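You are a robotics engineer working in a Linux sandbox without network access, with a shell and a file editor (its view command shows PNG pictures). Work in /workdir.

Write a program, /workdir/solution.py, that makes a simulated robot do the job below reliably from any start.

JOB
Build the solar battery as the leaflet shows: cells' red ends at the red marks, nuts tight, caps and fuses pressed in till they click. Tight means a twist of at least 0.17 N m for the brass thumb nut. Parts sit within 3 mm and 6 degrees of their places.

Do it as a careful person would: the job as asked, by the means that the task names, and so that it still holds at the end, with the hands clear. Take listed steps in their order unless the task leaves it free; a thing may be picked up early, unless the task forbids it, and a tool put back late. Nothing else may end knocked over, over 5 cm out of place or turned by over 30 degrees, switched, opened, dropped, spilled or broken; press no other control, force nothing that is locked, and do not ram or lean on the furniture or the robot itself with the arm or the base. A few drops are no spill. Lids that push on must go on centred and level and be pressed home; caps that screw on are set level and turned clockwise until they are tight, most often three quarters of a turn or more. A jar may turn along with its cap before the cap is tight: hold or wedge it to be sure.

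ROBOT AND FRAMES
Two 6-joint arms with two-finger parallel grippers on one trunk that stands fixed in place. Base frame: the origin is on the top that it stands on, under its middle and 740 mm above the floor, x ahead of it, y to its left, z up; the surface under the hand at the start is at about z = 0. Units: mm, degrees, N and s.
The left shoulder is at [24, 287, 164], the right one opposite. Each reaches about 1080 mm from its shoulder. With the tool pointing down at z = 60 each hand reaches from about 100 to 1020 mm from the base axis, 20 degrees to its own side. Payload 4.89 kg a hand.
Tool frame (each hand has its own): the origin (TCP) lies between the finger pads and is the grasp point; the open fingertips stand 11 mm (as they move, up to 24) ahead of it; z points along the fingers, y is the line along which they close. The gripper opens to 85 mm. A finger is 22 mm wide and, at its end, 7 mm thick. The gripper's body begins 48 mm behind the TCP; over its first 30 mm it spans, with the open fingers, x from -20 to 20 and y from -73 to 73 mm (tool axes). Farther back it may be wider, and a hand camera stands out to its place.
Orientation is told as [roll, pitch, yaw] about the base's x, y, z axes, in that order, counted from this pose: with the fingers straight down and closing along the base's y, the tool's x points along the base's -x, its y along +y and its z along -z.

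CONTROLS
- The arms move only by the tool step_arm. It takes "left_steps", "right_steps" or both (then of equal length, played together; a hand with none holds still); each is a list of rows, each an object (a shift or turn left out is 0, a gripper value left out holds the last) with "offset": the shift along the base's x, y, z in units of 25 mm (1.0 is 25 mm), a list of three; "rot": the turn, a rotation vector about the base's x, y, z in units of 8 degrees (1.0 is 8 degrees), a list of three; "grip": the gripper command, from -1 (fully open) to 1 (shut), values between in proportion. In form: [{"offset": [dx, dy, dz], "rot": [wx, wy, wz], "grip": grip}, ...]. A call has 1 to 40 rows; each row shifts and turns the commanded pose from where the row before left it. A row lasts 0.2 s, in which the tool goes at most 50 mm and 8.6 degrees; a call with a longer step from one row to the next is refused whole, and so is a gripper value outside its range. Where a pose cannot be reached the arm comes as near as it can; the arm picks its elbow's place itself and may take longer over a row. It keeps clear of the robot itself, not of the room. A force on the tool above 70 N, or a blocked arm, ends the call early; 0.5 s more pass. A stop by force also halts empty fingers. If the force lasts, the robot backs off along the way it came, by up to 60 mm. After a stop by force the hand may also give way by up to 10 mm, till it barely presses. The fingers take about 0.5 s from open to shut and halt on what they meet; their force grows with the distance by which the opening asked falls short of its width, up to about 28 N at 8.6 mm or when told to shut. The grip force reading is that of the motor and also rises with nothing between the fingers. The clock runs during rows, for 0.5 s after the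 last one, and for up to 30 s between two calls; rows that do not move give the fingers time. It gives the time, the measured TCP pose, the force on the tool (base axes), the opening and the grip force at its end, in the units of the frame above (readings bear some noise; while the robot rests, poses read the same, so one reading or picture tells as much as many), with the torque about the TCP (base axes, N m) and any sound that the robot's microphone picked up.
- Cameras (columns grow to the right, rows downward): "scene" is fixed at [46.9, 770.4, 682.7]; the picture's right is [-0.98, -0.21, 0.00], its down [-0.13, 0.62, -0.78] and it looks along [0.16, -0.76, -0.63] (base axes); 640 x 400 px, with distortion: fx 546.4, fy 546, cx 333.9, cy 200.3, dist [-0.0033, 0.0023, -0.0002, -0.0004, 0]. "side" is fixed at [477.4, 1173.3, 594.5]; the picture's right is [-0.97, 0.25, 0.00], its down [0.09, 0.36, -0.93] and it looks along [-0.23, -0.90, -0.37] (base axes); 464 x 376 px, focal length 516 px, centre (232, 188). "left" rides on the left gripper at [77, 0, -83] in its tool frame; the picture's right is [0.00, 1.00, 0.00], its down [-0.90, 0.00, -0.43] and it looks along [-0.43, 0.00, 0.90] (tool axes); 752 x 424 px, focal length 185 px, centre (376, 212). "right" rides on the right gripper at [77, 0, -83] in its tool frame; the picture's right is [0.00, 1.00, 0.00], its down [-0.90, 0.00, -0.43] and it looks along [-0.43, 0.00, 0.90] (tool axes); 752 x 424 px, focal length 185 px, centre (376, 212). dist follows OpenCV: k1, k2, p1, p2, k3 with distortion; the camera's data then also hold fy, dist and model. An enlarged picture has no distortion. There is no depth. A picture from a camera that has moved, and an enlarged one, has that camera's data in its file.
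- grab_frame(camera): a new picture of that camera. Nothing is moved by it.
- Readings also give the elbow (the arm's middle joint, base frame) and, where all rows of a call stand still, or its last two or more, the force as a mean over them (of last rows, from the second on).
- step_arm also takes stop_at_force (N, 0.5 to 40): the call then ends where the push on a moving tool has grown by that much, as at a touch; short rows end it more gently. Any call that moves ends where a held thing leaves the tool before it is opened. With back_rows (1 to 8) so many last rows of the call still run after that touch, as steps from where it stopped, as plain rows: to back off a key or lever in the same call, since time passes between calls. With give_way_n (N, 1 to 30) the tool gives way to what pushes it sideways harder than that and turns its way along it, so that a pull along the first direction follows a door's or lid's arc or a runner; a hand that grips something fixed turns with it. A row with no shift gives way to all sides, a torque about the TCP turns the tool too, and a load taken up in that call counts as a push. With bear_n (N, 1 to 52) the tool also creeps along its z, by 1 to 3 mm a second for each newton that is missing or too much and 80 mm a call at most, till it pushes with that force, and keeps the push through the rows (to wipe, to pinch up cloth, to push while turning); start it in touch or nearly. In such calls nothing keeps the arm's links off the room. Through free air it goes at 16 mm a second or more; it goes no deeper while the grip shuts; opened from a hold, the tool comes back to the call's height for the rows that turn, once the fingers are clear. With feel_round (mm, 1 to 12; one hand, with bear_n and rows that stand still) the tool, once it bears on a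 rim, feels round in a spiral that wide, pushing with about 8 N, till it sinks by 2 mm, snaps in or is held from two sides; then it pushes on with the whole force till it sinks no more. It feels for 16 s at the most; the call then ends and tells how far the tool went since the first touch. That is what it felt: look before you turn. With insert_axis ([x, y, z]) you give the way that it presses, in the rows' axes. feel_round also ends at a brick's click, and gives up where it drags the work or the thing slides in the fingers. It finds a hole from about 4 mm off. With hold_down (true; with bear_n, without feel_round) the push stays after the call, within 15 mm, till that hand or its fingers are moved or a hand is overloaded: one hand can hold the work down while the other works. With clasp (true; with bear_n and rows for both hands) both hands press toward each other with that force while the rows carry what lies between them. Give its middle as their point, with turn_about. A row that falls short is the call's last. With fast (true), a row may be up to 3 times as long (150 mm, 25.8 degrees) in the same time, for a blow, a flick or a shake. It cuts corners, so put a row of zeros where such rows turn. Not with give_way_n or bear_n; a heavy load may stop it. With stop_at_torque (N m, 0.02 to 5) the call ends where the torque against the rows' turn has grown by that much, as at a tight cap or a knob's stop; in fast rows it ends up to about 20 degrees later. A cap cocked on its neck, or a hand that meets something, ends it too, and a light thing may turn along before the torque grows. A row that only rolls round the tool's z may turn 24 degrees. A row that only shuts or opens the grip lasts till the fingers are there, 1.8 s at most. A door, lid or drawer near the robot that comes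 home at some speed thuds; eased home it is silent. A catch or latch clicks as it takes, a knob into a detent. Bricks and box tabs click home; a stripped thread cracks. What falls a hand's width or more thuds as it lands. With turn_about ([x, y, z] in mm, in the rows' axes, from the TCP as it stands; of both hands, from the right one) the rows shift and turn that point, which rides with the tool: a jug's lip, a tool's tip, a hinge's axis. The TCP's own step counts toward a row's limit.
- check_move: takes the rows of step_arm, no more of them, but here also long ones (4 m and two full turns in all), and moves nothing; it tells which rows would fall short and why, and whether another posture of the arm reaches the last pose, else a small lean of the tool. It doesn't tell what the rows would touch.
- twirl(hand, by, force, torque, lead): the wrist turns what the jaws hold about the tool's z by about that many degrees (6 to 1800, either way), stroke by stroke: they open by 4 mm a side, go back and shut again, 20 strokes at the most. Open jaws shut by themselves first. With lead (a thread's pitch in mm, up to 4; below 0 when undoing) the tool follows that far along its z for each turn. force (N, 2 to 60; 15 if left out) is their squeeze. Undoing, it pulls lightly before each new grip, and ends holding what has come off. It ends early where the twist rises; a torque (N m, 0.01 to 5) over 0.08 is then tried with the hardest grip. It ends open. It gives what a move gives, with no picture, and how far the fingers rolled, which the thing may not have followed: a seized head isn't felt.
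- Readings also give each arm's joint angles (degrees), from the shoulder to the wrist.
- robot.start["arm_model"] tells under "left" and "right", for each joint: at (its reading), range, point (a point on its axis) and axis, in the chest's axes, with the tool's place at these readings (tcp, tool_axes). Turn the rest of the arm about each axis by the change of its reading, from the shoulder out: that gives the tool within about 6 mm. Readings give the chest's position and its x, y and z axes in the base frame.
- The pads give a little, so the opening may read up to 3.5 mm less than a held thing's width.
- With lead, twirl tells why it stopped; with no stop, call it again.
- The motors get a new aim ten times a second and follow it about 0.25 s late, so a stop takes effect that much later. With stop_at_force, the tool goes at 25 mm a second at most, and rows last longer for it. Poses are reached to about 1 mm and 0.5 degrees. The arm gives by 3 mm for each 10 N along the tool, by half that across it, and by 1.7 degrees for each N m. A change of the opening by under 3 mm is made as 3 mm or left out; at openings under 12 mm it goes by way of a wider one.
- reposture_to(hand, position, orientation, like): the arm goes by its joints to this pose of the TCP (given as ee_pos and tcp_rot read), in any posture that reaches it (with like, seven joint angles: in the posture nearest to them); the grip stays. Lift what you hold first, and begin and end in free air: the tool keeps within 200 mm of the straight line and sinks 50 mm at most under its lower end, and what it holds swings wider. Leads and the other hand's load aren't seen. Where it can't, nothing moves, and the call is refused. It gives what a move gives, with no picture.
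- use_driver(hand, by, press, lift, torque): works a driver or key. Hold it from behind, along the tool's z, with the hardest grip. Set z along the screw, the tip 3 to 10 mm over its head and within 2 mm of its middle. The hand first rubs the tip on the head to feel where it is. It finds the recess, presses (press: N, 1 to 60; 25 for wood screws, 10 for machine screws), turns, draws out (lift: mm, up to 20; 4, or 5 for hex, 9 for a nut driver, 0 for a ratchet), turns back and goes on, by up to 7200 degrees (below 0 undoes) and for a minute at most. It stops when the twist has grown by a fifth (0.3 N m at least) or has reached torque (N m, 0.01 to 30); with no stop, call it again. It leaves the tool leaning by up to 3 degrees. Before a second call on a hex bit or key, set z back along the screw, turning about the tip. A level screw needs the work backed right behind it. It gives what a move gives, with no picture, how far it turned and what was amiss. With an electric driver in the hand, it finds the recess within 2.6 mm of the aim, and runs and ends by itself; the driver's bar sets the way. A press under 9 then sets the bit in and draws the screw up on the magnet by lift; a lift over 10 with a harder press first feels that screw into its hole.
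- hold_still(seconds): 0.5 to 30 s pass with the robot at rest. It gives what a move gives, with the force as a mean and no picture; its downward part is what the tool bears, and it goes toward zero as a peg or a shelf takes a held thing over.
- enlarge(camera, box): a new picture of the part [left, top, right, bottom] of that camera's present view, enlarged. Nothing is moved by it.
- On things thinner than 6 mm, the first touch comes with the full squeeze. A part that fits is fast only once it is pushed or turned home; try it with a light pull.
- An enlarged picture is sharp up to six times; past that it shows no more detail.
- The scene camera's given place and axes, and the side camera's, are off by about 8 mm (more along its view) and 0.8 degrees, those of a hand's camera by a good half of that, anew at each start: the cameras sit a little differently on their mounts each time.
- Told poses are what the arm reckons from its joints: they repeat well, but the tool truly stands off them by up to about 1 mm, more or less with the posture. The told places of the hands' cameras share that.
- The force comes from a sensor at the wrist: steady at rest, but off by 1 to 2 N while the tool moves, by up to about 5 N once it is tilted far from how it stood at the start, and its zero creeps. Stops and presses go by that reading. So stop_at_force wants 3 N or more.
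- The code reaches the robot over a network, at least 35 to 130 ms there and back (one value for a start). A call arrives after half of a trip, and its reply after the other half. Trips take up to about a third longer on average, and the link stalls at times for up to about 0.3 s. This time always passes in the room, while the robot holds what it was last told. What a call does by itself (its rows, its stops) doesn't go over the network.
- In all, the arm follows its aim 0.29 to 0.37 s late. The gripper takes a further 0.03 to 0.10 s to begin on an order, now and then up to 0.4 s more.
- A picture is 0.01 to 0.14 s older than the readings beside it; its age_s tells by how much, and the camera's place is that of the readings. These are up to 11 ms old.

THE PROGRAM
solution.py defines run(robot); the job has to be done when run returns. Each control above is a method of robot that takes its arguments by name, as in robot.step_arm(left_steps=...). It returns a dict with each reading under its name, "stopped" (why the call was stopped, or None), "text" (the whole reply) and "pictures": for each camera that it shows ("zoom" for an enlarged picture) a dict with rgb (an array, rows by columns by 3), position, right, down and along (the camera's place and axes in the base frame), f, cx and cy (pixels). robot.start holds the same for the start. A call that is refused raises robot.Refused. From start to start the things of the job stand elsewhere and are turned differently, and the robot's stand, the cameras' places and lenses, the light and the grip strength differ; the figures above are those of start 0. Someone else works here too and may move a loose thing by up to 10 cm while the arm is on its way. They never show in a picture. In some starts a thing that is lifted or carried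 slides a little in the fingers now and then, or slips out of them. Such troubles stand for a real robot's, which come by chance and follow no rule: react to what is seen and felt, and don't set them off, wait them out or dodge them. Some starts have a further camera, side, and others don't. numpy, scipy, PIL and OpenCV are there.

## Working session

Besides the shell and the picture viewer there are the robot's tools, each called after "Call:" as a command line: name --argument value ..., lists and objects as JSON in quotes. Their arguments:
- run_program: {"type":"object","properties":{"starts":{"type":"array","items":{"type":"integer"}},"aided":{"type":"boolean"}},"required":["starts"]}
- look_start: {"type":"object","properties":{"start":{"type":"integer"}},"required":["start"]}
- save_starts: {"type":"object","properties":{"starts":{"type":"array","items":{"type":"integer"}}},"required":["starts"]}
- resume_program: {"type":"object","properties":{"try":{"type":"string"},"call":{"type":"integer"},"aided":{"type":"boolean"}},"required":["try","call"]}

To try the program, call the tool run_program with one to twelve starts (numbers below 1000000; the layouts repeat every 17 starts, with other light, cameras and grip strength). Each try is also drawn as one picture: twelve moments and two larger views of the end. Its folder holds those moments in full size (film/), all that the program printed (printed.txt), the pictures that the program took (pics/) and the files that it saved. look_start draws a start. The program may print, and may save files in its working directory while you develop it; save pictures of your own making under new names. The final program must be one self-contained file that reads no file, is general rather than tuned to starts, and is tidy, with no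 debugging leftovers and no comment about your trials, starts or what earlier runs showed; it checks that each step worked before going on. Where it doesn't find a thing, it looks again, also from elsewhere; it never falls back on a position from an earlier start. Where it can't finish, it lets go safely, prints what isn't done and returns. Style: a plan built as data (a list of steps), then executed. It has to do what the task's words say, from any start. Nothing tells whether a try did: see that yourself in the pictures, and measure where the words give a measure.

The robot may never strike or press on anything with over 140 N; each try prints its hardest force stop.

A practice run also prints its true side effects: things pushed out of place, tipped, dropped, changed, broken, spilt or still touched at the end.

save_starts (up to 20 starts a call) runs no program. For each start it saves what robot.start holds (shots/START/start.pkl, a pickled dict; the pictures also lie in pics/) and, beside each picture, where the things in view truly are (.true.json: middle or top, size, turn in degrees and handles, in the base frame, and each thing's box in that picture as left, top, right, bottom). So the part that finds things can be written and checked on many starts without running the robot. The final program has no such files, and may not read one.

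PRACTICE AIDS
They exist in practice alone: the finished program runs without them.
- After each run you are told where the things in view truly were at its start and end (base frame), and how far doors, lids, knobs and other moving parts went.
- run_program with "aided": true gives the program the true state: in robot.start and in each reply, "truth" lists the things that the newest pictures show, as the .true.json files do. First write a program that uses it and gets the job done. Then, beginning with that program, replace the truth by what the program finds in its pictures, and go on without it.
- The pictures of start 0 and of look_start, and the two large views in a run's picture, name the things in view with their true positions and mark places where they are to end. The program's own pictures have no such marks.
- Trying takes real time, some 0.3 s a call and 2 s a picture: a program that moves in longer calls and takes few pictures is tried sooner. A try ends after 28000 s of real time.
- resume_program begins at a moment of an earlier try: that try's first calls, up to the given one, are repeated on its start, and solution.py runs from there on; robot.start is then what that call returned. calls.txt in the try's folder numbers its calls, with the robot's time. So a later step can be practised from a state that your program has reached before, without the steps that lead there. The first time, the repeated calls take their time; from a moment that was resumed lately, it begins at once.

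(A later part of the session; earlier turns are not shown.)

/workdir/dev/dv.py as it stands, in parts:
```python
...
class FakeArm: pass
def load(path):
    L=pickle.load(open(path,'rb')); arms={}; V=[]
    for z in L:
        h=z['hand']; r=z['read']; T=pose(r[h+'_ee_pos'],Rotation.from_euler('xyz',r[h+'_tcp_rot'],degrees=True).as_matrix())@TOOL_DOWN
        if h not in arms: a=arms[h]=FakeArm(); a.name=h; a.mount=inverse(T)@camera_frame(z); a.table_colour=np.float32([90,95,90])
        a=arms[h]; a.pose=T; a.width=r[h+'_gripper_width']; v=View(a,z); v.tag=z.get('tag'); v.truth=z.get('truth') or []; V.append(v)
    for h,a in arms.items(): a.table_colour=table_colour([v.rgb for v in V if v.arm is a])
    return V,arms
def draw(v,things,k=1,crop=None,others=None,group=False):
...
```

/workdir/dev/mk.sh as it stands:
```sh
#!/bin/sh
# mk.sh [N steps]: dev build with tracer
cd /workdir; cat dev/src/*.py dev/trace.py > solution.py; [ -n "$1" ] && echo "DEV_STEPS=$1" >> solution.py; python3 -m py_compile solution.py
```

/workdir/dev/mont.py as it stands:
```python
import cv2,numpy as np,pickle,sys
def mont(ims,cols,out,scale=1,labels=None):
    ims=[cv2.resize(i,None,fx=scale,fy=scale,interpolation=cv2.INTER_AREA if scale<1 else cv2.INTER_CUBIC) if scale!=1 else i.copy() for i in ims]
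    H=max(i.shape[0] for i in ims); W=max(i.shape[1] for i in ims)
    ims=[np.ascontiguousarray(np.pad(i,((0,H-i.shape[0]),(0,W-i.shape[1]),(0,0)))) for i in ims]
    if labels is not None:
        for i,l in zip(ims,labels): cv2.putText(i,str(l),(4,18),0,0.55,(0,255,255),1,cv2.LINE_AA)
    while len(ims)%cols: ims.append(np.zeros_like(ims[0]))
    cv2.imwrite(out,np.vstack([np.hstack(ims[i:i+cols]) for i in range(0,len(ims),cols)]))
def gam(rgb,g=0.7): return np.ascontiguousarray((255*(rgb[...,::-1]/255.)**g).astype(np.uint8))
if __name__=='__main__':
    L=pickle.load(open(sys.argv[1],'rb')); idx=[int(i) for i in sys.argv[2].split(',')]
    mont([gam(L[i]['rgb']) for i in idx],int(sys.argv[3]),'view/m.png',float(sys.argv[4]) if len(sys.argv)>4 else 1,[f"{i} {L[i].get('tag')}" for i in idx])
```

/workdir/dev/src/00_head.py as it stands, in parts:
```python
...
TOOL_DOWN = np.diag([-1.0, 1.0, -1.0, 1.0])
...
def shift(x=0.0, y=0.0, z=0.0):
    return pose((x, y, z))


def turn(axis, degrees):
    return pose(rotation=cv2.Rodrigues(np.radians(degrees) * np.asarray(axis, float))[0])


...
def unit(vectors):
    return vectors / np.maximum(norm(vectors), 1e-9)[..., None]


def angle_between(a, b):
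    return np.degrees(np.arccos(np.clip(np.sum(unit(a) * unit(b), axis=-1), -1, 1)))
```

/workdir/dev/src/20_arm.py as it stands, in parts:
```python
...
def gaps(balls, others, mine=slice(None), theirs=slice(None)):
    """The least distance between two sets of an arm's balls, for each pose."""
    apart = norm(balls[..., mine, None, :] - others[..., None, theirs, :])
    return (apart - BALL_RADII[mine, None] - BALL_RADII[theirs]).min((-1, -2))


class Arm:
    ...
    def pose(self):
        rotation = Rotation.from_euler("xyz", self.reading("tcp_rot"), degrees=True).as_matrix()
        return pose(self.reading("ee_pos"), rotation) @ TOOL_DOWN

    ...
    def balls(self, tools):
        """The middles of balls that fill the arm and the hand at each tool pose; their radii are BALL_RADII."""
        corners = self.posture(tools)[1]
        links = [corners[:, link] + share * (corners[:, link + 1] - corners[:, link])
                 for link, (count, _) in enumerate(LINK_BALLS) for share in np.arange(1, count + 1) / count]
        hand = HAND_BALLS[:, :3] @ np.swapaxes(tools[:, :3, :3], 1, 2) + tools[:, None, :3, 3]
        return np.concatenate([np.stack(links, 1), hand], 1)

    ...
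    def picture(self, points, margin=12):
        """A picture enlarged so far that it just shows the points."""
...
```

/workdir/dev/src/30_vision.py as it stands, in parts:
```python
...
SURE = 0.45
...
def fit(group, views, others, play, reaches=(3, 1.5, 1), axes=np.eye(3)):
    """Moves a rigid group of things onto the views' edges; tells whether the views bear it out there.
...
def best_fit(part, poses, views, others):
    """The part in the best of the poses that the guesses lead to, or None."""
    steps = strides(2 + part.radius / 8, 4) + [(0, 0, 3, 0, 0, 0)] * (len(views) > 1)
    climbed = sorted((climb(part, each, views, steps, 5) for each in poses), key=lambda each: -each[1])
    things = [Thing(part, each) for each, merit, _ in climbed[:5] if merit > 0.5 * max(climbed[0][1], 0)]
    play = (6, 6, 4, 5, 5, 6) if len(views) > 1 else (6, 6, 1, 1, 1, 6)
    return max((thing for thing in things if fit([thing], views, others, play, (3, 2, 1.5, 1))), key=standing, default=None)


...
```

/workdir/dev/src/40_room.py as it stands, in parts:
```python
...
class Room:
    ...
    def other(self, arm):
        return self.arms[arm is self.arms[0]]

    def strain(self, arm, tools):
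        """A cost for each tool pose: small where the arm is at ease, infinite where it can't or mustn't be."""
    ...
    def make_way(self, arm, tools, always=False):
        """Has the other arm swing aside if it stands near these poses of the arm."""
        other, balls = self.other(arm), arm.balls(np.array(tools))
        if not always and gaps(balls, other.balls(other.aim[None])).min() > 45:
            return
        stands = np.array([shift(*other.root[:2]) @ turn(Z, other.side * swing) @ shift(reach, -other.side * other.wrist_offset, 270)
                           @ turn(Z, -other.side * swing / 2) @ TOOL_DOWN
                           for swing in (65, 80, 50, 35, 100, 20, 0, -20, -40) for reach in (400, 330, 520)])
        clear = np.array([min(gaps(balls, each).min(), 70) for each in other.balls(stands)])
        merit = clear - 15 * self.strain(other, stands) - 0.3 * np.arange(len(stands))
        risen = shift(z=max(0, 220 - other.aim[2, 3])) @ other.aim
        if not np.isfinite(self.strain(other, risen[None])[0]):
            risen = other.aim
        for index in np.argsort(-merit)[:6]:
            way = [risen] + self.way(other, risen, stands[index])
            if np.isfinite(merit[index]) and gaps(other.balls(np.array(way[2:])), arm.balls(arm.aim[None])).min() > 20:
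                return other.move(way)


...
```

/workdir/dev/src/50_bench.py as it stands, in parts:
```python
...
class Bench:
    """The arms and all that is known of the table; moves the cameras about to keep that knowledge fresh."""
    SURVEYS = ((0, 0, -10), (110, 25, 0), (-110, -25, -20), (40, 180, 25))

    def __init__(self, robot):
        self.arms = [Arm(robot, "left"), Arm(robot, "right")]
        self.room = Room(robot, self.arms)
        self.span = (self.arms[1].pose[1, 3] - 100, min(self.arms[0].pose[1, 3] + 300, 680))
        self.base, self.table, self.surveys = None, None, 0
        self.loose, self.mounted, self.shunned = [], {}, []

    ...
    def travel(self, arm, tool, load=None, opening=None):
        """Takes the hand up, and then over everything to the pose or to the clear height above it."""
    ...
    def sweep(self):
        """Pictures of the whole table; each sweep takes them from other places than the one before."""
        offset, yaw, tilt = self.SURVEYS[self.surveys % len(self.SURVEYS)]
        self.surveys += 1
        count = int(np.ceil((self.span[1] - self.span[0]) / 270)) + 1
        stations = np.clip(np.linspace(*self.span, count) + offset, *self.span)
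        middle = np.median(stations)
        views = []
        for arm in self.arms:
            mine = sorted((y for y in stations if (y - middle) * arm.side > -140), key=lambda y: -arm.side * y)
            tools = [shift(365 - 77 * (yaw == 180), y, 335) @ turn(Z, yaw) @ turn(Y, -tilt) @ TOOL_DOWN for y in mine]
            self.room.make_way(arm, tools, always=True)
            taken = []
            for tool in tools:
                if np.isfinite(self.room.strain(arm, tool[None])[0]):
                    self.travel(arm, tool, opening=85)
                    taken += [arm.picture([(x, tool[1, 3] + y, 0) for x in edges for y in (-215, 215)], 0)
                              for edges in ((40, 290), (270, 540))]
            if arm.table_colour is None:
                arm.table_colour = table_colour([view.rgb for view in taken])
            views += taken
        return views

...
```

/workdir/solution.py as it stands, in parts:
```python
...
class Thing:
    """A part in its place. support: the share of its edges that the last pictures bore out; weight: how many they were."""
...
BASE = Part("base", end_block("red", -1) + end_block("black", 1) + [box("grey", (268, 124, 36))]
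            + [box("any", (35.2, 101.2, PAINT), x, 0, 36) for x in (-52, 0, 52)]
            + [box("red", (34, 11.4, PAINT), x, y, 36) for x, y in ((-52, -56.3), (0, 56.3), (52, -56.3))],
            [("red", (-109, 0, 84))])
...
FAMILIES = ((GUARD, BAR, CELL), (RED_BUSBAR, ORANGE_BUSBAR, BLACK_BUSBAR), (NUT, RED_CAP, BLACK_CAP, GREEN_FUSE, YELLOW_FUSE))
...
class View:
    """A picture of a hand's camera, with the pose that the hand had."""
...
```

```bash
cd /workdir; grep -v '^\[[^]]*\]      ' runs/014_start0/trace.txt | cut -c1-220; echo; grep -A42 '== red busbar' runs/014_start0/trace.txt | grep '\]      ' | cut -c1-200
```

```text
[c0 v0] == first cell
[c32 v18] calibrate right True [0.9,-6.1,-3.2,0.2,-0.1,-0.3] base(342.8,-47.4,50.7 t0 y-96 q0.00)
[c45 v24] calibrate left True [-1.6,0.7,-0.1,0.1,-0.2,0.1] base(342.6,-47.2,50.8 t0 y-96 q0.00)
[c45 v24] survey cpu17 base(342.6,-47.2,50.8 t0 y-96 q0.00) back 560 2 
   guard(365.4,-425.7,37.9 t0 y-180 q0.76)
   clamp bar(365.8,-315.8,11.6 t4 y-0 q0.76)
   cell(451.3,245.3,48.3 t1 y-90 q0.73)
   cell(450.2,166.1,50.2 t1 y-90 q0.71)
   cell(434.4,349.2,51.8 t0 y86 q0.62)
   red busbar(324.5,215.8,9.9 t0 y-0 q0.95)
   orange busbar(336.6,154.7,11.4 t2 y6 q0.87)
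   orange busbar(324.5,335.3,13.1 t1 y0 q0.82)
   black busbar(324.5,275.4,13.1 t2 y-0 q0.79)
   red busbar(324.6,334.2,5.6 t170 y178 q0.60)
   thumb nut(292.2,-260.3,12.3 t3 y-2 q0.90)
   red cap(344.6,-260.3,12.9 t0 y-3 q0.89)
   thumb nut(110.4,156.0,8.2 t2 y10 q0.89)
   thumb nut(121.4,37.5,8.4 t1 y9 q0.85)
   thumb nut(152.2,-227.1,6.8 t1 y-22 q0.83)
   thumb nut(259.4,327.1,16.0 t7 y-12 q0.76)
   green fuse(477.3,-192.2,2.5 t98 y72 q0.74)
   black cap(396.7,-260.2,12.6 t179 y25 q0.71)
   yellow fuse(488.2,-117.2,3.2 t86 y24 q0.64)
[c49 v26]   inspect cell(451.3,245.3,48.3 t1 y-90 q0.73) -> cell(449.8,245.9,50.5 t1 y-90 q0.66) cpu1.2
[c49 v26]   choose left cost 1.42  lean 0.61 0.04 open 50.00 to [348.3,4.5,9.] cpu0.1
[c54 v27]   picked cell(450.3,245.8,50.3 t0 y-90 q0.82) w 34.10
[c57 v28]   line_up base [-0.2,0.3,-0.2,0.1,0.,-0.1] 0.83 inhand [-1.4,0.1,0.6,0.2,-0.7,-0.1] 0.71 tool [347.5,4.4,95.4]
[c65 v30]   check [-0.3,0.1,0.,-0.1,0.2,-0.2] 0.64 base [-0.2,0.,-0.1,0.,0.1,0.1] 0.84
[c65 v30] attempt done True cpu19
[c65 v30] == middle cell
[c70 v32]   inspect cell(450.2,166.1,50.2 t1 y-90 q0.71) -> cell(450.3,166.1,51.2 t1 y-90 q0.62) cpu1.1
[c70 v32]   choose right cost 1.48  lean 0.89 0.15 open 50.00 to [342.3,-46.9,8.7] cpu0.1
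[c75 v33]   picked cell(450.4,165.9,50.8 t1 y-90 q0.71) w 34.10
[c78 v34]   line_up base [0.1,-0.7,0.3,0.,-0.1,0.] 0.76 inhand [-1.1,-0.,0.8,-0.2,-0.3,0.2] 0.68 tool [342.1,-47.4,96.3]
[c86 v36]   check [-1.8,-0.2,-0.3,0.1,1.,-0.1] 0.66 base [0.6,0.2,-0.1,0.,-0.3,-0.] 0.79
[c86 v36] attempt done True cpu2
[c86 v36] == last cell
[c90 v38]   inspect cell(434.4,349.2,51.8 t0 y86 q0.62) -> cell(435.5,348.8,50.9 t1 y87 q0.68) cpu1.6
[c90 v38]   choose right cost 1.45  lean 0.79 0.23 open 50.00 to [337.2,-99.1,8.7] cpu0.1
[c95 v39]   picked cell(435.0,349.3,50.7 t0 y86 q0.76) w 34.10
[c98 v40]   line_up base [0.,0.5,0.1,0.,0.,0.1] 0.67 inhand [-1.1,0.,0.4,0.,-0.5,-0.1] 0.70 tool [336.7,-98.9,94.3]
[c106 v42]   check [-0.2,-0.,0.3,0.1,0.1,-0.2] 0.64 base [-0.1,-0.5,-0.1,-0.1,0.1,-0.2] 0.71
[c106 v42] attempt done True cpu2
[c106 v42] == clamp bar
[c110 v44]   inspect clamp bar(365.8,-315.8,11.6 t4 y-0 q0.76) -> clamp bar(365.5,-314.4,11.2 t9 y0 q0.84) cpu0.6
[c110 v44]   ! choose the clamp bar can't be reached
[c110 v44]   ! attempt the clamp bar can't be reached
[c110 v44] == clamp bar
[c114 v46]   inspect clamp bar(365.5,-314.4,11.2 t9 y0 q0.64) -> clamp bar(366.3,-315.2,10.7 t5 y-0 q0.72) cpu0.5
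[c114 v46]   choose right cost 3.12  lean 5.09 0.17 open 26.00 to [342.7,-47.5,84.9] cpu0.1
[c119 v47]   picked clamp bar(365.6,-315.4,10.9 t5 y-0 q0.89) w 18.50
[c122 v48]   line_up base [-0.1,0.2,-0.1,0.1,-0.,0.2] 0.62 inhand [-0.5,-0.1,-0.3,-0.1,1.5,-0.2] 0.85 tool [342.2,-48.7,112.1]
[c130 v50]   check [-0.2,-0.5,-0.2,-0.2,1.8,-0.2] 0.69 base [0.2,0.2,0.2,-0.,-0.,-0.1] 0.70
[c130 v50] attempt done True cpu1
[c130 v50] == red busbar
[c136 v52]   inspect red busbar(324.5,215.8,9.9 t0 y-0 q0.95) -> red busbar(325.2,215.6,10.7 t5 y0 q0.83) cpu0.6
[c136 v52]   choose right cost 1.60  lean 4.69 0.24 open 35.00 to [318.5,34.1,88.1] cpu0.1
[c141 v53]   picked red busbar(325.1,215.4,10.6 t4 y0 q0.90) w 19.20
[c144 v54]   line_up base [0.2,-0.,-0.2,0.1,-0.,0.3] 0.68 inhand [-0.2,-0.3,0.3,0.,0.1,0.] 0.76 tool [317.8,33.1,117.]
[c152 v56]   check [0.,0.2,0.4,-0.3,-2.1,0.] 0.73 base [-0.8,-0.1,-0.2,0.1,0.3,-0.2] 0.73
[c152 v56] attempt done True cpu2
[c154 v56] real 384 cpu 28 MB 157 robot 344.00

[c131 v50]      l step_ 13  [460.,285.6,269.8] [0.1,-0.1,0.2] F [0.2,0.2,0.9] w 38.70
[c132 v50]      r step_ 12  [226.9,160.6,152.6] [0.3,0.,-179.7] F [0.8,0.1,0.] w 23.10
[c134 v51]      l step_ 13  [580.1,285.9,269.8] [-0.1,0.,0.1] F [-0.3,-0.5,0.4] w 38.70
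[c135 v51]      r step_ 12  [340.1,258.5,152.7] [-0.1,-0.3,179.7] F [-0.1,0.1,0.2] w 23.10
[c137 v52]      r step_ 12  [326.2,217.7,148.7] [4.7,-0.1,-179.9] F [0.6,0.9,0.4] w 35.20
[c138 v52]      r step_ 19 {'stop_at_force': 8} [325.8,217.7,57.8] [4.7,-0.1,-179.9] F [0.1,-0.1,0.7] w 35.20
[c140 v53]      r step_ 5 {'stop_at_force': 6} [325.7,217.6,34.1] [3.8,-0.3,-179.9] F [0.3,-0.1,0.6] w 35.20
[c141 v53]      r step_ 1  [325.8,217.6,34.2] [3.8,-0.3,-179.9] F [0.2,0.,0.5] w 19.20
[c142 v53]      r step_ 6  [325.4,217.3,154.2] [3.8,-0.3,-179.9] F [0.6,0.,-0.1] w 19.20
[c143 v53]      r step_ 12  [318.5,33.6,153.3] [0.,-0.1,83.8] F [0.,-0.2,-0.2] w 19.20
[c145 v54]      r step_ 3  [317.6,33.5,134.9] [0.,0.,83.8] F [-0.1,0.7,-0.1] w 19.20
[c146 v54]      r step_ 13 {'stop_at_force': 4} [318.1,33.5,117.1] [0.,-0.2,83.8] F [0.3,0.2,3.] w 19.20
[c147 v54]      r step_ 1  [318.,33.4,115.6] [0.,-0.2,83.8] F [0.2,0.4,0.] w 24.10
[c148 v54]      r step_ 2  [317.8,33.3,146.4] [0.,-0.2,83.8] F [0.2,-0.1,0.8] w 24.10
[c149 v54]      r step_ 12  [280.7,124.9,155.5] [-0.1,-0.1,89.9] F [0.,0.1,0.1] w 24.10
[c151 v55]      r step_ 12  [344.8,51.4,155.4] [-0.1,-0.2,89.9] F [0.,0.9,-0.2] w 24.10
[c153 v56]      l step_ 12  [580.,285.9,269.7] [-0.1,0.,0.1] F [0.,-0.5,0.3] w 38.70
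[c154 v56]      r step_ 12  [344.2,51.2,229.9] [-0.2,-0.2,89.9] F [0.3,0.1,-0.2] w 24.10
```

```bash
cd /workdir
cat > dev/tr.py <<'E'
"""load traces: R=Run('014_start0'); R.view(i); R.world(i) -> assembly, loose"""
from dv import *
PARTS={p.name:p for p in sum(FAMILIES,(BASE,))}
class Run:
    def __init__(s,name):
        s.dir='/workdir/runs/'+name; d=pickle.load(open(s.dir+'/trace.pkl','rb')); s.V,s.E=d['views'],d['events']
        s.files=sorted(glob.glob(s.dir+'/pics/*_zoom.png'),key=lambda f:int(f.split('/')[-1].split('_')[0]))[-len(s.V):]
        w=s.E[-1][1]; s.arms={}
        for h in('left','right'): a=s.arms[h]=FakeArm(); a.name=h; a.mount=w['mounts'][h]; a.table_colour=w['colours'][h]
    def view(s,i):
        d=s.V[i]; a=s.arms[d['hand']]; a.pose=d['tool']; a.width=d['width']
        v=View(a,dict(rgb=np.ascontiguousarray(cv2.imread(s.files[i])[...,::-1]),f=d['f'],cx=d['cx'],cy=d['cy'])); v.by=d['by']; return v
    def things(s,w):
        A=([Thing(BASE,w['base'])] if w['base'] is not None else [])+[Thing(PARTS[n],p) for _,n,p in w['mounted']]
        return A,[Thing(PARTS[n],p,q) for n,p,q in w['loose']]
    def before(s,i): return s.things(s.V[i]['world'])
    def after(s,i):
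        return s.things(next((w for n,w in s.E if w['nviews']>i),s.E[-1][1]))
def show(R,idx,cols=2,k=1,over=True,out='/workdir/view/m.png',scale=1):
    ims=[]
    for i in idx:
        v=R.view(i); A,L=R.after(i); ims.append(draw(v,A+L if over else [],k))
    mont(ims,cols,out,scale,[f'{i} {R.V[i]["by"]} {R.V[i]["hand"]}' for i in idx])
if __name__=='__main__':
    a=sys.argv; show(Run(a[1]),[int(i) for i in a[2].split(',')],int(a[3]),1,len(a)<6,scale=float(a[4]) if len(a)>4 else 1)
E
cd dev; python3 tr.py 014_start0 0,1,2,3,4,5,6,7,8,9,10,11 3 0.6 x
```

```text
(no output)
```

View /workdir/view/m.png

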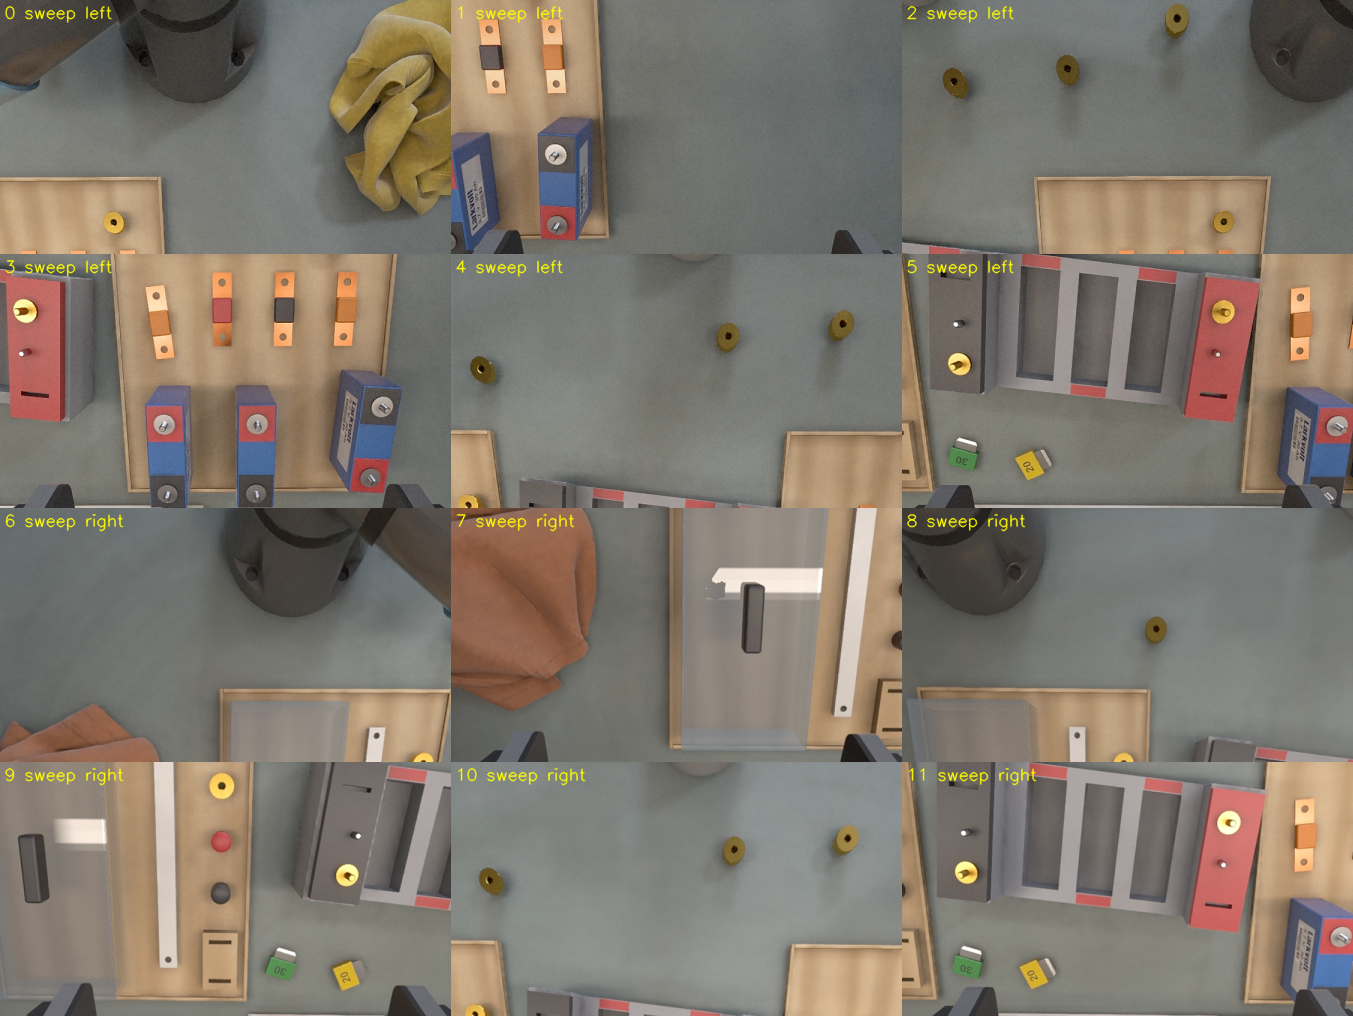

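```bash
cd /workdir/dev; python3 tr.py 014_start0 24,25,42,50,54,55 2
```

```text
(no output)
```

View /workdir/view/m.png

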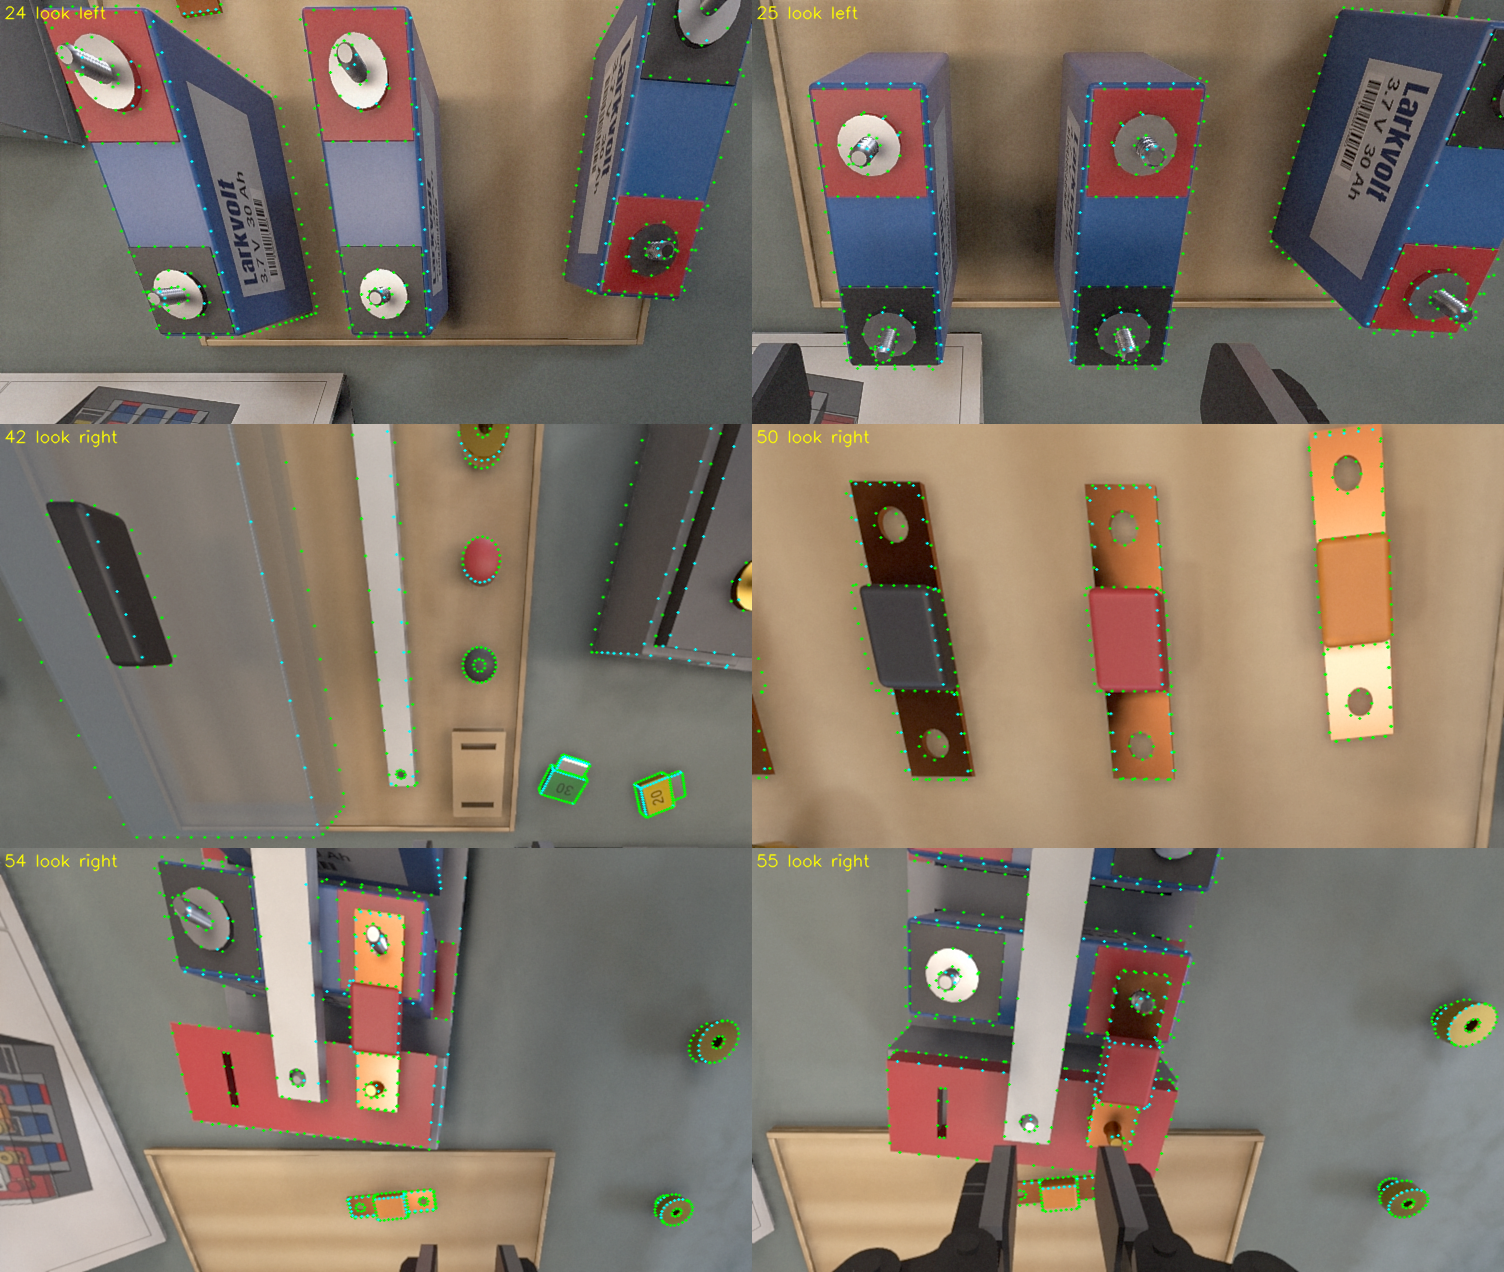

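```bash
cd /workdir/dev; python3 - <<'E'
p='src/30_vision.py'; s=open(p).read()
s=s.replace('''    return max((thing for thing in things if fit([thing], views, others, play, (3, 2, 1.5, 1))), key=standing, default=None)
''','''    best = max((thing for thing in things if fit([thing], views, others, play, (3, 2, 1.5, 1))), key=standing, default=None)
    if best is None:
        return None
    up = max(np.array(part.rests) @ best.pose[:3, :3].T, key=lambda each: each[2])
    righting = shift(*best.centre) @ turn(unit(np.cross(up, Z)), angle_between(up, Z)) @ shift(*-best.centre)
    level = Thing(part, righting @ best.pose)
    fit([level], views, others, (3, 3, play[2], 0.05, 0.05, 4), (2.5, 1.5, 1))
    return level if level.support > max(best.support - 0.12, SURE) else best
''')
open(p,'w').write(s)
p='src/40_room.py'; s=open(p).read()
s=s.replace('''        if not always and gaps(balls, other.balls(other.aim[None])).min() > 45:
            return
''','''        gap = gaps(balls, other.balls(other.aim[None])).min()
        if gap > 45 and not always:
            return
''').replace('''        risen = shift(z=max(0, 220 - other.aim[2, 3])) @ other.aim
''','''        if clear[merit.argmax()] < gap + 5 and not always:
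            return
        risen = shift(z=max(0, 220 - other.aim[2, 3])) @ other.aim
''')
open(p,'w').write(s)
p='src/50_bench.py'; s=open(p).read()
a=s.index('    SURVEYS ='); b=s.index('\n',a)
s=s[:a]+'    SURVEYS = ((0, 0), (120, 15), (-120, -15), (60, 30))'+s[b:]
a=s.index('        offset, yaw, tilt = self.SURVEYS'); b=s.index('            if arm.table_colour is None')
s=s[:a]+'''        offset, yaw = self.SURVEYS[self.surveys % len(self.SURVEYS)]
        self.surveys += 1
        count = int(np.ceil((self.span[1] - self.span[0]) / 250)) + 1
        stations = np.clip(np.linspace(*self.span, count) + offset, *self.span)
        views = []
        for arm in self.arms:
            mine = sorted((y for y in stations if (y - np.median(stations)) * arm.side > -10), key=lambda y: -arm.side * y)
            shots = [(shift(x, y, 335) @ turn(Z, yaw) @ turn(Y, tilt) @ TOOL_DOWN, edges)
                     for y in mine for x, tilt, edges in ((340, 10, (20, 310)), (440, 0, (270, 590)))]
            self.room.make_way(arm, [tool for tool, _ in shots], always=True)
            taken = []
            for tool, edges in shots:
                if np.isfinite(self.room.strain(arm, tool[None])[0]):
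                    self.travel(arm, tool, opening=85)
                    taken.append(arm.picture([(x, tool[1, 3] + y, 0) for x in edges for y in (-215, 215)], 0))
'''+s[b:]
s=s.replace('''        for tool in tools:
            self.travel(arm, tool)
            views.append(arm.picture(thing.corners, margin))''','''        for tool in tools:
            self.travel(arm, tool, opening=85)
            views.append(arm.picture(thing.corners, margin))''')
open(p,'w').write(s)
E
./mk.sh
```

```text
(no output)
```

Call:
run_program --starts '[0,3,12]'

```text
start 0: the program ran to its end; ended at 781 s after 361 calls; force stops 0; side effects: none; picture: runs/015_start0/film.png
truly, at the start (base frame, mm): battery base middle [342.0, -47.0, 51.0], turned -96.0 degrees; blue battery cell middle [435.0, 349.0, 52.0], turned 86.0 degrees; blue battery cell middle [450.0, 245.0, 52.0], turned -90.0 degrees; blue battery cell middle [450.0, 165.0, 52.0], turned -90.0 degrees; red busbar middle [325.0, 215.0, 11.0], turned 0.0 degrees; orange busbar middle [325.0, 335.0, 11.0], turned 0.0 degrees; orange busbar middle [337.0, 154.0, 11.0], turned 6.0 degrees; black busbar middle [325.0, 275.0, 11.0], turned 0.0 degrees; white clamp bar middle [365.0, -315.0, 11.0], turned 0.0 degrees; clear terminal guard middle [365.0, -425.0, 41.0], turned 0.0 degrees; brass thumb nut middle [260.0, 326.0, 15.0], turned -39.0 degrees; brass thumb nut middle [70.0, 267.0, 9.0], turned 64.0 degrees; brass thumb nut middle [111.0, 156.0, 9.0], turned -176.0 degrees; brass thumb nut middle [122.0, 37.0, 9.0], turned 62.0 degrees; brass thumb nut middle [152.0, -227.0, 9.0], turned -120.0 degrees; brass thumb nut middle [292.0, -260.0, 15.0], turned 90.0 degrees
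truly, at the end (base frame, mm): battery base middle [342.0, -47.0, 51.0], turned -96.0 degrees; blue battery cell middle [342.0, -47.0, 55.0], turned 84.0 degrees; blue battery cell middle [348.0, 5.0, 55.0], turned -96.0 degrees; blue battery cell middle [336.0, -99.0, 55.0], turned -96.0 degrees; red busbar middle [318.0, 34.0, 93.0], turned -96.0 degrees; orange busbar middle [325.0, 335.0, 11.0], turned 0.0 degrees; orange busbar middle [378.0, -24.0, 93.0], turned 83.0 degrees; black busbar middle [325.0, 275.0, 11.0], turned 0.0 degrees; white clamp bar middle [342.0, -48.0, 89.0], turned 84.0 degrees; clear terminal guard middle [365.0, -425.0, 41.0], turned 0.0 degrees; brass thumb nut middle [260.0, 326.0, 15.0], turned -39.0 degrees; brass thumb nut middle [70.0, 267.0, 9.0], turned 64.0 degrees; brass thumb nut middle [111.0, 156.0, 9.0], turned -176.0 degrees; brass thumb nut middle [122.0, 37.0, 9.0], turned 62.0 degrees; brass thumb nut middle [152.0, -227.0, 9.0], turned -120.0 degrees; brass thumb nut middle [292.0, -260.0, 15.0], turned 90.0 degrees
clamp bar: the clamp bar doesn't go in
first orange busbar: the orange busbar is not where it was
first orange busbar: the orange busbar is not where it was
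first orange busbar: the orange busbar doesn't sit right
first orange busbar: the orange busbar is not where it was
first orange busbar: the right hand was stopped on its way
first orange busbar: the right hand was stopped on its way
first orange busbar: the right hand was stopped on its way
first orange busbar: the right hand was stopped on its way
first orange busbar: the right hand was stopped on its way
[c361] Traceback (most recent call last):
  File "solution.py", line 1690, in run
    try: _run(robot)
         ~~~~^^^^^^^
  File "solution.py", line 1631, in run
    job.withdraw()
    ~~~~~~~~~~~~^^
  File "solution.py", line 1619, in withdraw
    self.travel(arm, shift(z=max(0, 230 - arm.aim[2, 3])) @ arm.aim)
    ~~~~~~~~~~~^^^^^^^^^^^^^^^^^^^^^^^^^^^^^^^^^^^^^^^^^^^^^^^^^^^^^
  File "solution.py", line 1249, in travel
    arm.move(list(way), opening=opening, pace=30 if load else 45)
    ~~~~~~~~^^^^^^^^^^^^^^^^^^^^^^^^^^^^^^^^^^^^^^^^^^^^^^^^^^^^^
  File "solution.py", line 393, in move
    raise Trouble(f"the {self.name} hand was stopped on its way")
<run_path>.Trouble: the right hand was stopped on its way

[c361] real 852 cpu 54 MB 157 robot 780.80

start 3: the program ran to its end; ended at 895 s after 331 calls; force stops 0; side effects: none; picture: runs/015_start3/film.png
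truly, at the start (base frame, mm): battery base middle [349.0, -32.0, 51.0], turned 153.0 degrees; blue battery cell middle [450.0, 325.0, 52.0], turned -90.0 degrees; blue battery cell middle [450.0, 245.0, 52.0], turned -90.0 degrees; blue battery cell middle [450.0, 165.0, 52.0], turned -90.0 degrees; red busbar middle [342.0, 198.0, 11.0], turned 16.0 degrees; orange busbar middle [325.0, 335.0, 11.0], turned 0.0 degrees; orange busbar middle [325.0, 155.0, 11.0], turned 0.0 degrees; black busbar middle [325.0, 275.0, 11.0], turned 0.0 degrees; white clamp bar middle [365.0, -315.0, 11.0], turned 0.0 degrees; clear terminal guard middle [365.0, -425.0, 41.0], turned 0.0 degrees; brass thumb nut middle [54.0, 278.0, 9.0], turned 120.0 degrees; brass thumb nut middle [110.0, 255.0, 9.0], turned -79.0 degrees; brass thumb nut middle [172.0, 131.0, 9.0], turned 13.0 degrees; brass thumb nut middle [255.0, 178.0, 15.0], turned -77.0 degrees; brass thumb nut middle [181.0, -224.0, 9.0], turned 158.0 degrees; brass thumb nut middle [275.0, -251.0, 15.0], turned 154.0 degrees
truly, at the end (base frame, mm): battery base middle [349.0, -32.0, 51.0], turned 153.0 degrees; blue battery cell middle [303.0, -9.0, 55.0], turned 153.0 degrees; blue battery cell middle [349.0, -32.0, 55.0], turned -27.0 degrees; blue battery cell middle [396.0, -56.0, 55.0], turned 153.0 degrees; red busbar middle [342.0, 198.0, 11.0], turned 16.0 degrees; orange busbar middle [325.0, 335.0, 11.0], turned 0.0 degrees; orange busbar middle [325.0, 155.0, 11.0], turned 0.0 degrees; black busbar middle [325.0, 275.0, 11.0], turned 0.0 degrees; white clamp bar middle [365.0, -315.0, 11.0], turned 0.0 degrees; clear terminal guard middle [365.0, -425.0, 41.0], turned 0.0 degrees; brass thumb nut middle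 [54.0, 278.0, 9.0], turned 120.0 degrees; brass thumb nut middle [110.0, 255.0, 9.0], turned -79.0 degrees; brass thumb nut middle [172.0, 131.0, 9.0], turned 13.0 degrees; brass thumb nut middle [255.0, 178.0, 15.0], turned -77.0 degrees; brass thumb nut middle [181.0, -224.0, 9.0], turned 158.0 degrees; brass thumb nut middle [275.0, -251.0, 15.0], turned 154.0 degrees
last cell: the cell doesn't sit right
last cell: the cell is not where it was
last cell: no cell is to be seen
last cell: no cell is to be seen
last cell: no cell is to be seen
last cell: no cell is to be seen
last cell: no cell is to be seen
last cell: no cell is to be seen
last cell: no cell is to be seen
last cell: no cell is to be seen
Not done: last cell, clamp bar, red busbar, first orange busbar, second orange busbar, black busbar, nut 1, nut 2, nut 3, nut 4, nut 5, nut 6, red cap, black cap, green fuse, yellow fuse, guard
[c331] real 1001 cpu 229 MB 157 robot 895.40

start 12: the program ran to its end; ended at 610 s after 264 calls; force stops 0; side effects: none; picture: runs/015_start12/film.png
truly, at the start (base frame, mm): battery base middle [390.0, -60.0, 51.0], turned -90.0 degrees; blue battery cell middle [450.0, 325.0, 52.0], turned -90.0 degrees; blue battery cell middle [450.0, 245.0, 52.0], turned -90.0 degrees; blue battery cell middle [426.0, 165.0, 52.0], turned -146.0 degrees; red busbar middle [355.0, 203.0, 11.0], turned 96.0 degrees; orange busbar middle [325.0, 335.0, 11.0], turned 0.0 degrees; orange busbar middle [286.0, 30.0, 5.0], turned 69.0 degrees; black busbar middle [325.0, 275.0, 11.0], turned 0.0 degrees; white clamp bar middle [365.0, -315.0, 11.0], turned 0.0 degrees; clear terminal guard middle [365.0, -425.0, 41.0], turned 0.0 degrees; brass thumb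 nut middle [160.0, 325.0, 9.0], turned 151.0 degrees; brass thumb nut middle [237.0, 293.0, 15.0], turned -158.0 degrees; brass thumb nut middle [162.0, 243.0, 9.0], turned -19.0 degrees; brass thumb nut middle [164.0, 175.0, 9.0], turned 39.0 degrees; brass thumb nut middle [240.0, -260.0, 15.0], turned 90.0 degrees; brass thumb nut middle [292.0, -260.0, 15.0], turned 90.0 degrees
truly, at the end (base frame, mm): battery base middle [390.0, -60.0, 51.0], turned -90.0 degrees; blue battery cell middle [389.0, -59.0, 55.0], turned 90.0 degrees; blue battery cell middle [390.0, -112.0, 55.0], turned -90.0 degrees; blue battery cell middle [390.0, -8.0, 55.0], turned -90.0 degrees; red busbar middle [356.0, 18.0, 93.0], turned 90.0 degrees; orange busbar middle [325.0, 335.0, 11.0], turned 0.0 degrees; orange busbar middle [201.0, -21.0, 5.0], turned 30.0 degrees; black busbar middle [325.0, 275.0, 11.0], turned 0.0 degrees; white clamp bar middle [391.0, -60.0, 89.0], turned 90.0 degrees; clear terminal guard middle [364.0, -425.0, 41.0], turned 0.0 degrees; brass thumb nut middle [160.0, 325.0, 9.0], turned 151.0 degrees; brass thumb nut middle [237.0, 293.0, 15.0], turned -158.0 degrees; brass thumb nut middle [162.0, 243.0, 9.0], turned -19.0 degrees; brass thumb nut middle [164.0, 175.0, 9.0], turned 39.0 degrees; brass thumb nut middle [240.0, -260.0, 15.0], turned 90.0 degrees; brass thumb nut middle [292.0, -260.0, 15.0], turned 90.0 degrees
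clamp bar: the clamp bar can't be reached
first orange busbar: the orange busbar can't be reached
first orange busbar: the orange busbar is not where it was
first orange busbar: the orange busbar has slid in the fingers
first orange busbar: the orange busbar has slid in the fingers
first orange busbar: the orange busbar can't be reached
first orange busbar: the orange busbar can't be reached
first orange busbar: the orange busbar can't be reached
first orange busbar: the orange busbar can't be reached
first orange busbar: the orange busbar can't be reached
Not done: first orange busbar, second orange busbar, black busbar, nut 1, nut 2, nut 3, nut 4, nut 5, nut 6, red cap, black cap, green fuse, yellow fuse, guard
[c264] real 664 cpu 44 MB 157 robot 609.90
```

```bash
cd /workdir; cat > dev/st.sh <<'E'
#!/bin/sh
# st.sh RUN [from-pattern] : trace without calls/survey lists
grep -v '^\[[^]]*\]      ' /workdir/runs/$1/trace.txt | grep -v '^   \|attempt done True\|! attempt' | sed -n "/${2:-c0}/,\$p" | cut -c1-${3:-190}
E
chmod +x dev/st.sh; dev/st.sh 015_start0 | head -75
```

```text
[c0 v0] == first cell
[c38 v18] calibrate right True [0.,-5.6,-3.1,0.3,-0.,-0.2] base(343.2,-47.4,50.7 t0 y-96 q0.00)
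[c51 v24] calibrate left True [-1.9,0.4,-0.1,0.,-0.2,0.1] base(342.6,-47.2,50.8 t0 y-96 q0.00)
[c51 v24] survey cpu22 base(342.6,-47.2,50.8 t0 y-96 q0.00) back 536.00 3 
[c55 v26]   inspect cell(449.4,245.1,50.9 t0 y-90 q0.65) -> cell(450.5,245.6,50.3 t0 y-90 q0.65) cpu1.7
[c55 v26]   choose left cost 0.44  lean 0.01 0.02 open 50.00 to [348.4,4.4,9.1] cpu0.1
[c60 v27]   picked cell(450.5,245.4,50.1 t0 y-90 q0.80) w 34.10
[c63 v28]   line_up base [-0.1,0.4,-0.2,0.1,0.1,0.] 0.84 inhand [-1.5,0.1,0.2,0.1,-0.6,0.1] 0.68 tool [347.5,4.6,91.9]
[c71 v30]   check [-0.8,-0.5,0.4,-0.4,0.4,-0.1] 0.64 base [-0.5,-0.1,0.3,-0.,0.1,-0.] 0.81
[c71 v30] == middle cell
[c75 v32]   inspect cell(434.3,349.2,51.4 t0 y86 q0.60) -> cell(435.2,349.5,50.3 t0 y86 q0.65) cpu1.6
[c75 v32]   choose left cost 1.35  lean 0.01 0.23 open 50.00 to [342.1,-46.9,9.2] cpu0.1
[c80 v33]   picked cell(435.7,349.5,50.0 t0 y86 q0.79) w 34.10
[c83 v34]   line_up base [0.2,0.1,-0.3,0.,-0.1,0.] 0.76 inhand [-1.2,0.1,0.6,0.2,-0.6,0.1] 0.71 tool [342.1,-47.1,95.2]
[c91 v36]   check [-1.7,1.,-0.2,0.4,0.7,-0.1] 0.66 base [0.2,-0.4,0.2,-0.1,-0.1,0.] 0.78
[c91 v36] == last cell
[c96 v38]   inspect cell(449.4,165.5,51.5 t0 y-90 q0.59) -> cell(450.6,165.1,51.0 t0 y-90 q0.60) cpu1.1
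[c96 v38]   choose right cost 1.34  lean 0.01 0.05 open 50.00 to [336.7,-98.9,9.1] cpu0.1
[c101 v39]   picked cell(450.4,165.1,50.8 t0 y-90 q0.75) w 34.10
[c104 v40]   line_up base [0.2,-0.3,-0.2,0.,-0.,-0.] 0.66 inhand [-0.7,0.,0.7,-0.,-0.3,-0.2] 0.71 tool [336.3,-99.,92.2]
[c112 v42]   check [-0.7,-0.2,0.1,-0.4,0.5,-0.3] 0.67 base [0.,-0.,-0.1,-0.,-0.1,-0.1] 0.70
[c112 v42] == clamp bar
[c116 v44]   inspect clamp bar(365.4,-315.4,10.3 t1 y-0 q0.82) -> clamp bar(372.2,-315.1,11.0 t0 y0 q0.53) cpu0.5
[c116 v44]   choose right cost 1.96  lean 0.01 0.11 open 26.00 to [342.5,-47.3,84.8] cpu0.1
[c121 v45]   picked clamp bar(372.7,-315.1,11.0 t0 y-0 q0.62) w 17.90
[c124 v46]   line_up base [0.1,0.4,-0.1,0.,-0.,0.1] 0.58 inhand [-1.8,0.,-0.7,-0.,0.2,-0.1] 0.60 tool [342.2,-49.5,110.3]
[c130 v47]   line_up base [-0.2,-0.1,0.1,-0.,-0.,0.1] 0.57 inhand [-1.3,-0.,-0.2,-0.,0.1,0.] 0.57 tool [341.8,-51.,110.2]
[c183 v47] == clamp bar
[c188 v49]   inspect clamp bar(373.4,-314.7,12.0 t0 y-0 q0.57) -> clamp bar(363.2,-315.0,11.5 t0 y-0 q0.73) cpu0.7
[c188 v49]   choose right cost 1.96  lean 0.01 0.14 open 26.00 to [342.4,-47.1,84.7] cpu0.1
[c193 v50]   picked clamp bar(363.5,-314.8,11.5 t1 y-0 q0.90) w 17.90
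[c196 v51]   line_up base [0.,-0.1,0.,-0.,-0.,0.] 0.59 inhand [-0.2,0.,-0.4,-0.,0.4,-0.] 0.93 tool [342.2,-48.1,110.]
[c204 v53]   check [-0.8,-0.8,-0.3,0.4,3.6,0.2] 0.73 base [0.3,0.1,-0.1,-0.1,-0.1,-0.1] 0.66
[c204 v53] == red busbar
[c210 v55]   inspect red busbar(324.2,215.3,11.4 t0 y-0 q0.80) -> red busbar(325.0,215.5,9.7 t0 y0 q0.81) cpu1.0
[c210 v55]   choose right cost 0.94  lean 0.00 0.25 open 35.00 to [318.3,34.3,87.3] cpu0.1
[c215 v56]   picked red busbar(324.6,215.5,9.6 t1 y-0 q0.93) w 18.90
[c218 v57]   line_up base [0.4,0.1,-0.1,0.1,-0.1,0.1] 0.64 inhand [-0.,-0.,-0.3,-0.,0.3,0.1] 0.71 tool [318.2,33.8,114.9]
[c226 v59]   check [0.3,0.1,1.1,-0.2,-3.8,0.3] 0.72 base [-0.2,0.2,-0.3,0.2,-0.1,-0.1] 0.70
[c226 v59] == first orange busbar
[c235 v63]   ! inspect the orange busbar is not where it was
[c235 v63] == first orange busbar
[c245 v67]   ! inspect the orange busbar is not where it was
[c245 v67] == first orange busbar
[c271 v79] survey cpu13 base(342.4,-47.2,50.8 t0 y-96 q0.70) back 536.00 3 
[c275 v81]   inspect orange busbar(336.4,154.3,11.4 t0 y6 q0.77) -> orange busbar(337.3,154.2,11.0 t0 y6 q0.82) cpu0.7
[c275 v81]   choose left cost 1.37 staged lean 0.00 0.00 open 40.00 to [140.,-80.,0.] cpu0.7
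[c281 v82]   picked orange busbar(336.9,153.7,10.8 t0 y6 q0.83) w 24.10
[c286 v82] attempt done False cpu15
[c286 v82] == first orange busbar
[c291 v84]   inspect orange busbar(139.9,-80.3,4.9 t0 y30 q0.83) -> orange busbar(139.8,-79.4,4.9 t0 y30 q0.80) cpu0.4
[c291 v84]   choose right cost 0.45  lean 0.00 0.00 open 35.00 to [377.7,-25.,88.] cpu0.1
[c296 v85]   picked orange busbar(139.9,-79.5,4.7 t0 y30 q0.84) w 18.90
[c299 v86]   line_up base [0.1,0.,-0.2,-0.1,-0.1,0.1] 0.63 inhand [0.2,-0.1,-0.1,-0.,-0.1,-0.1] 0.62 tool [377.4,-24.7,114.7]
[c307 v88]   check [0.,0.3,1.,-0.1,-4.9,-0.2] 0.75 base [0.5,0.1,-0.5,0.1,-0.2,-0.] 0.68
[c316 v90]   check [0.2,0.5,0.7,0.1,-4.9,-0.2] 0.74 base [0.2,0.2,-0.2,0.,-0.1,0.] 0.67
[c325 v92]   check [0.3,0.6,0.6,-0.2,-5.,-0.2] 0.73 base [-0.1,-0.,-0.1,-0.,-0.,-0.] 0.68
[c329 v92] == first orange busbar
[c338 v96]   ! inspect the orange busbar is not where it was
[c338 v96] == first orange busbar
[c343 v97]   ! inspect the right hand was stopped on its way
[c343 v97] == first orange busbar
[c347 v98]   ! inspect the right hand was stopped on its way
[c347 v98] == first orange busbar
[c351 v99]   ! inspect the right hand was stopped on its way
[c351 v99] == first orange busbar
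[c355 v100]   ! inspect the right hand was stopped on its way
[c355 v100] == first orange busbar
[c359 v101]   ! inspect the right hand was stopped on its way
[c361 v101] Traceback (most recent call last):
  File "solution.py", line 1690, in run
  File "solution.py", line 1631, in run
  File "solution.py", line 1619, in withdraw
  File "solution.py", line 1249, in travel
  File "solution.py", line 393, in move
```

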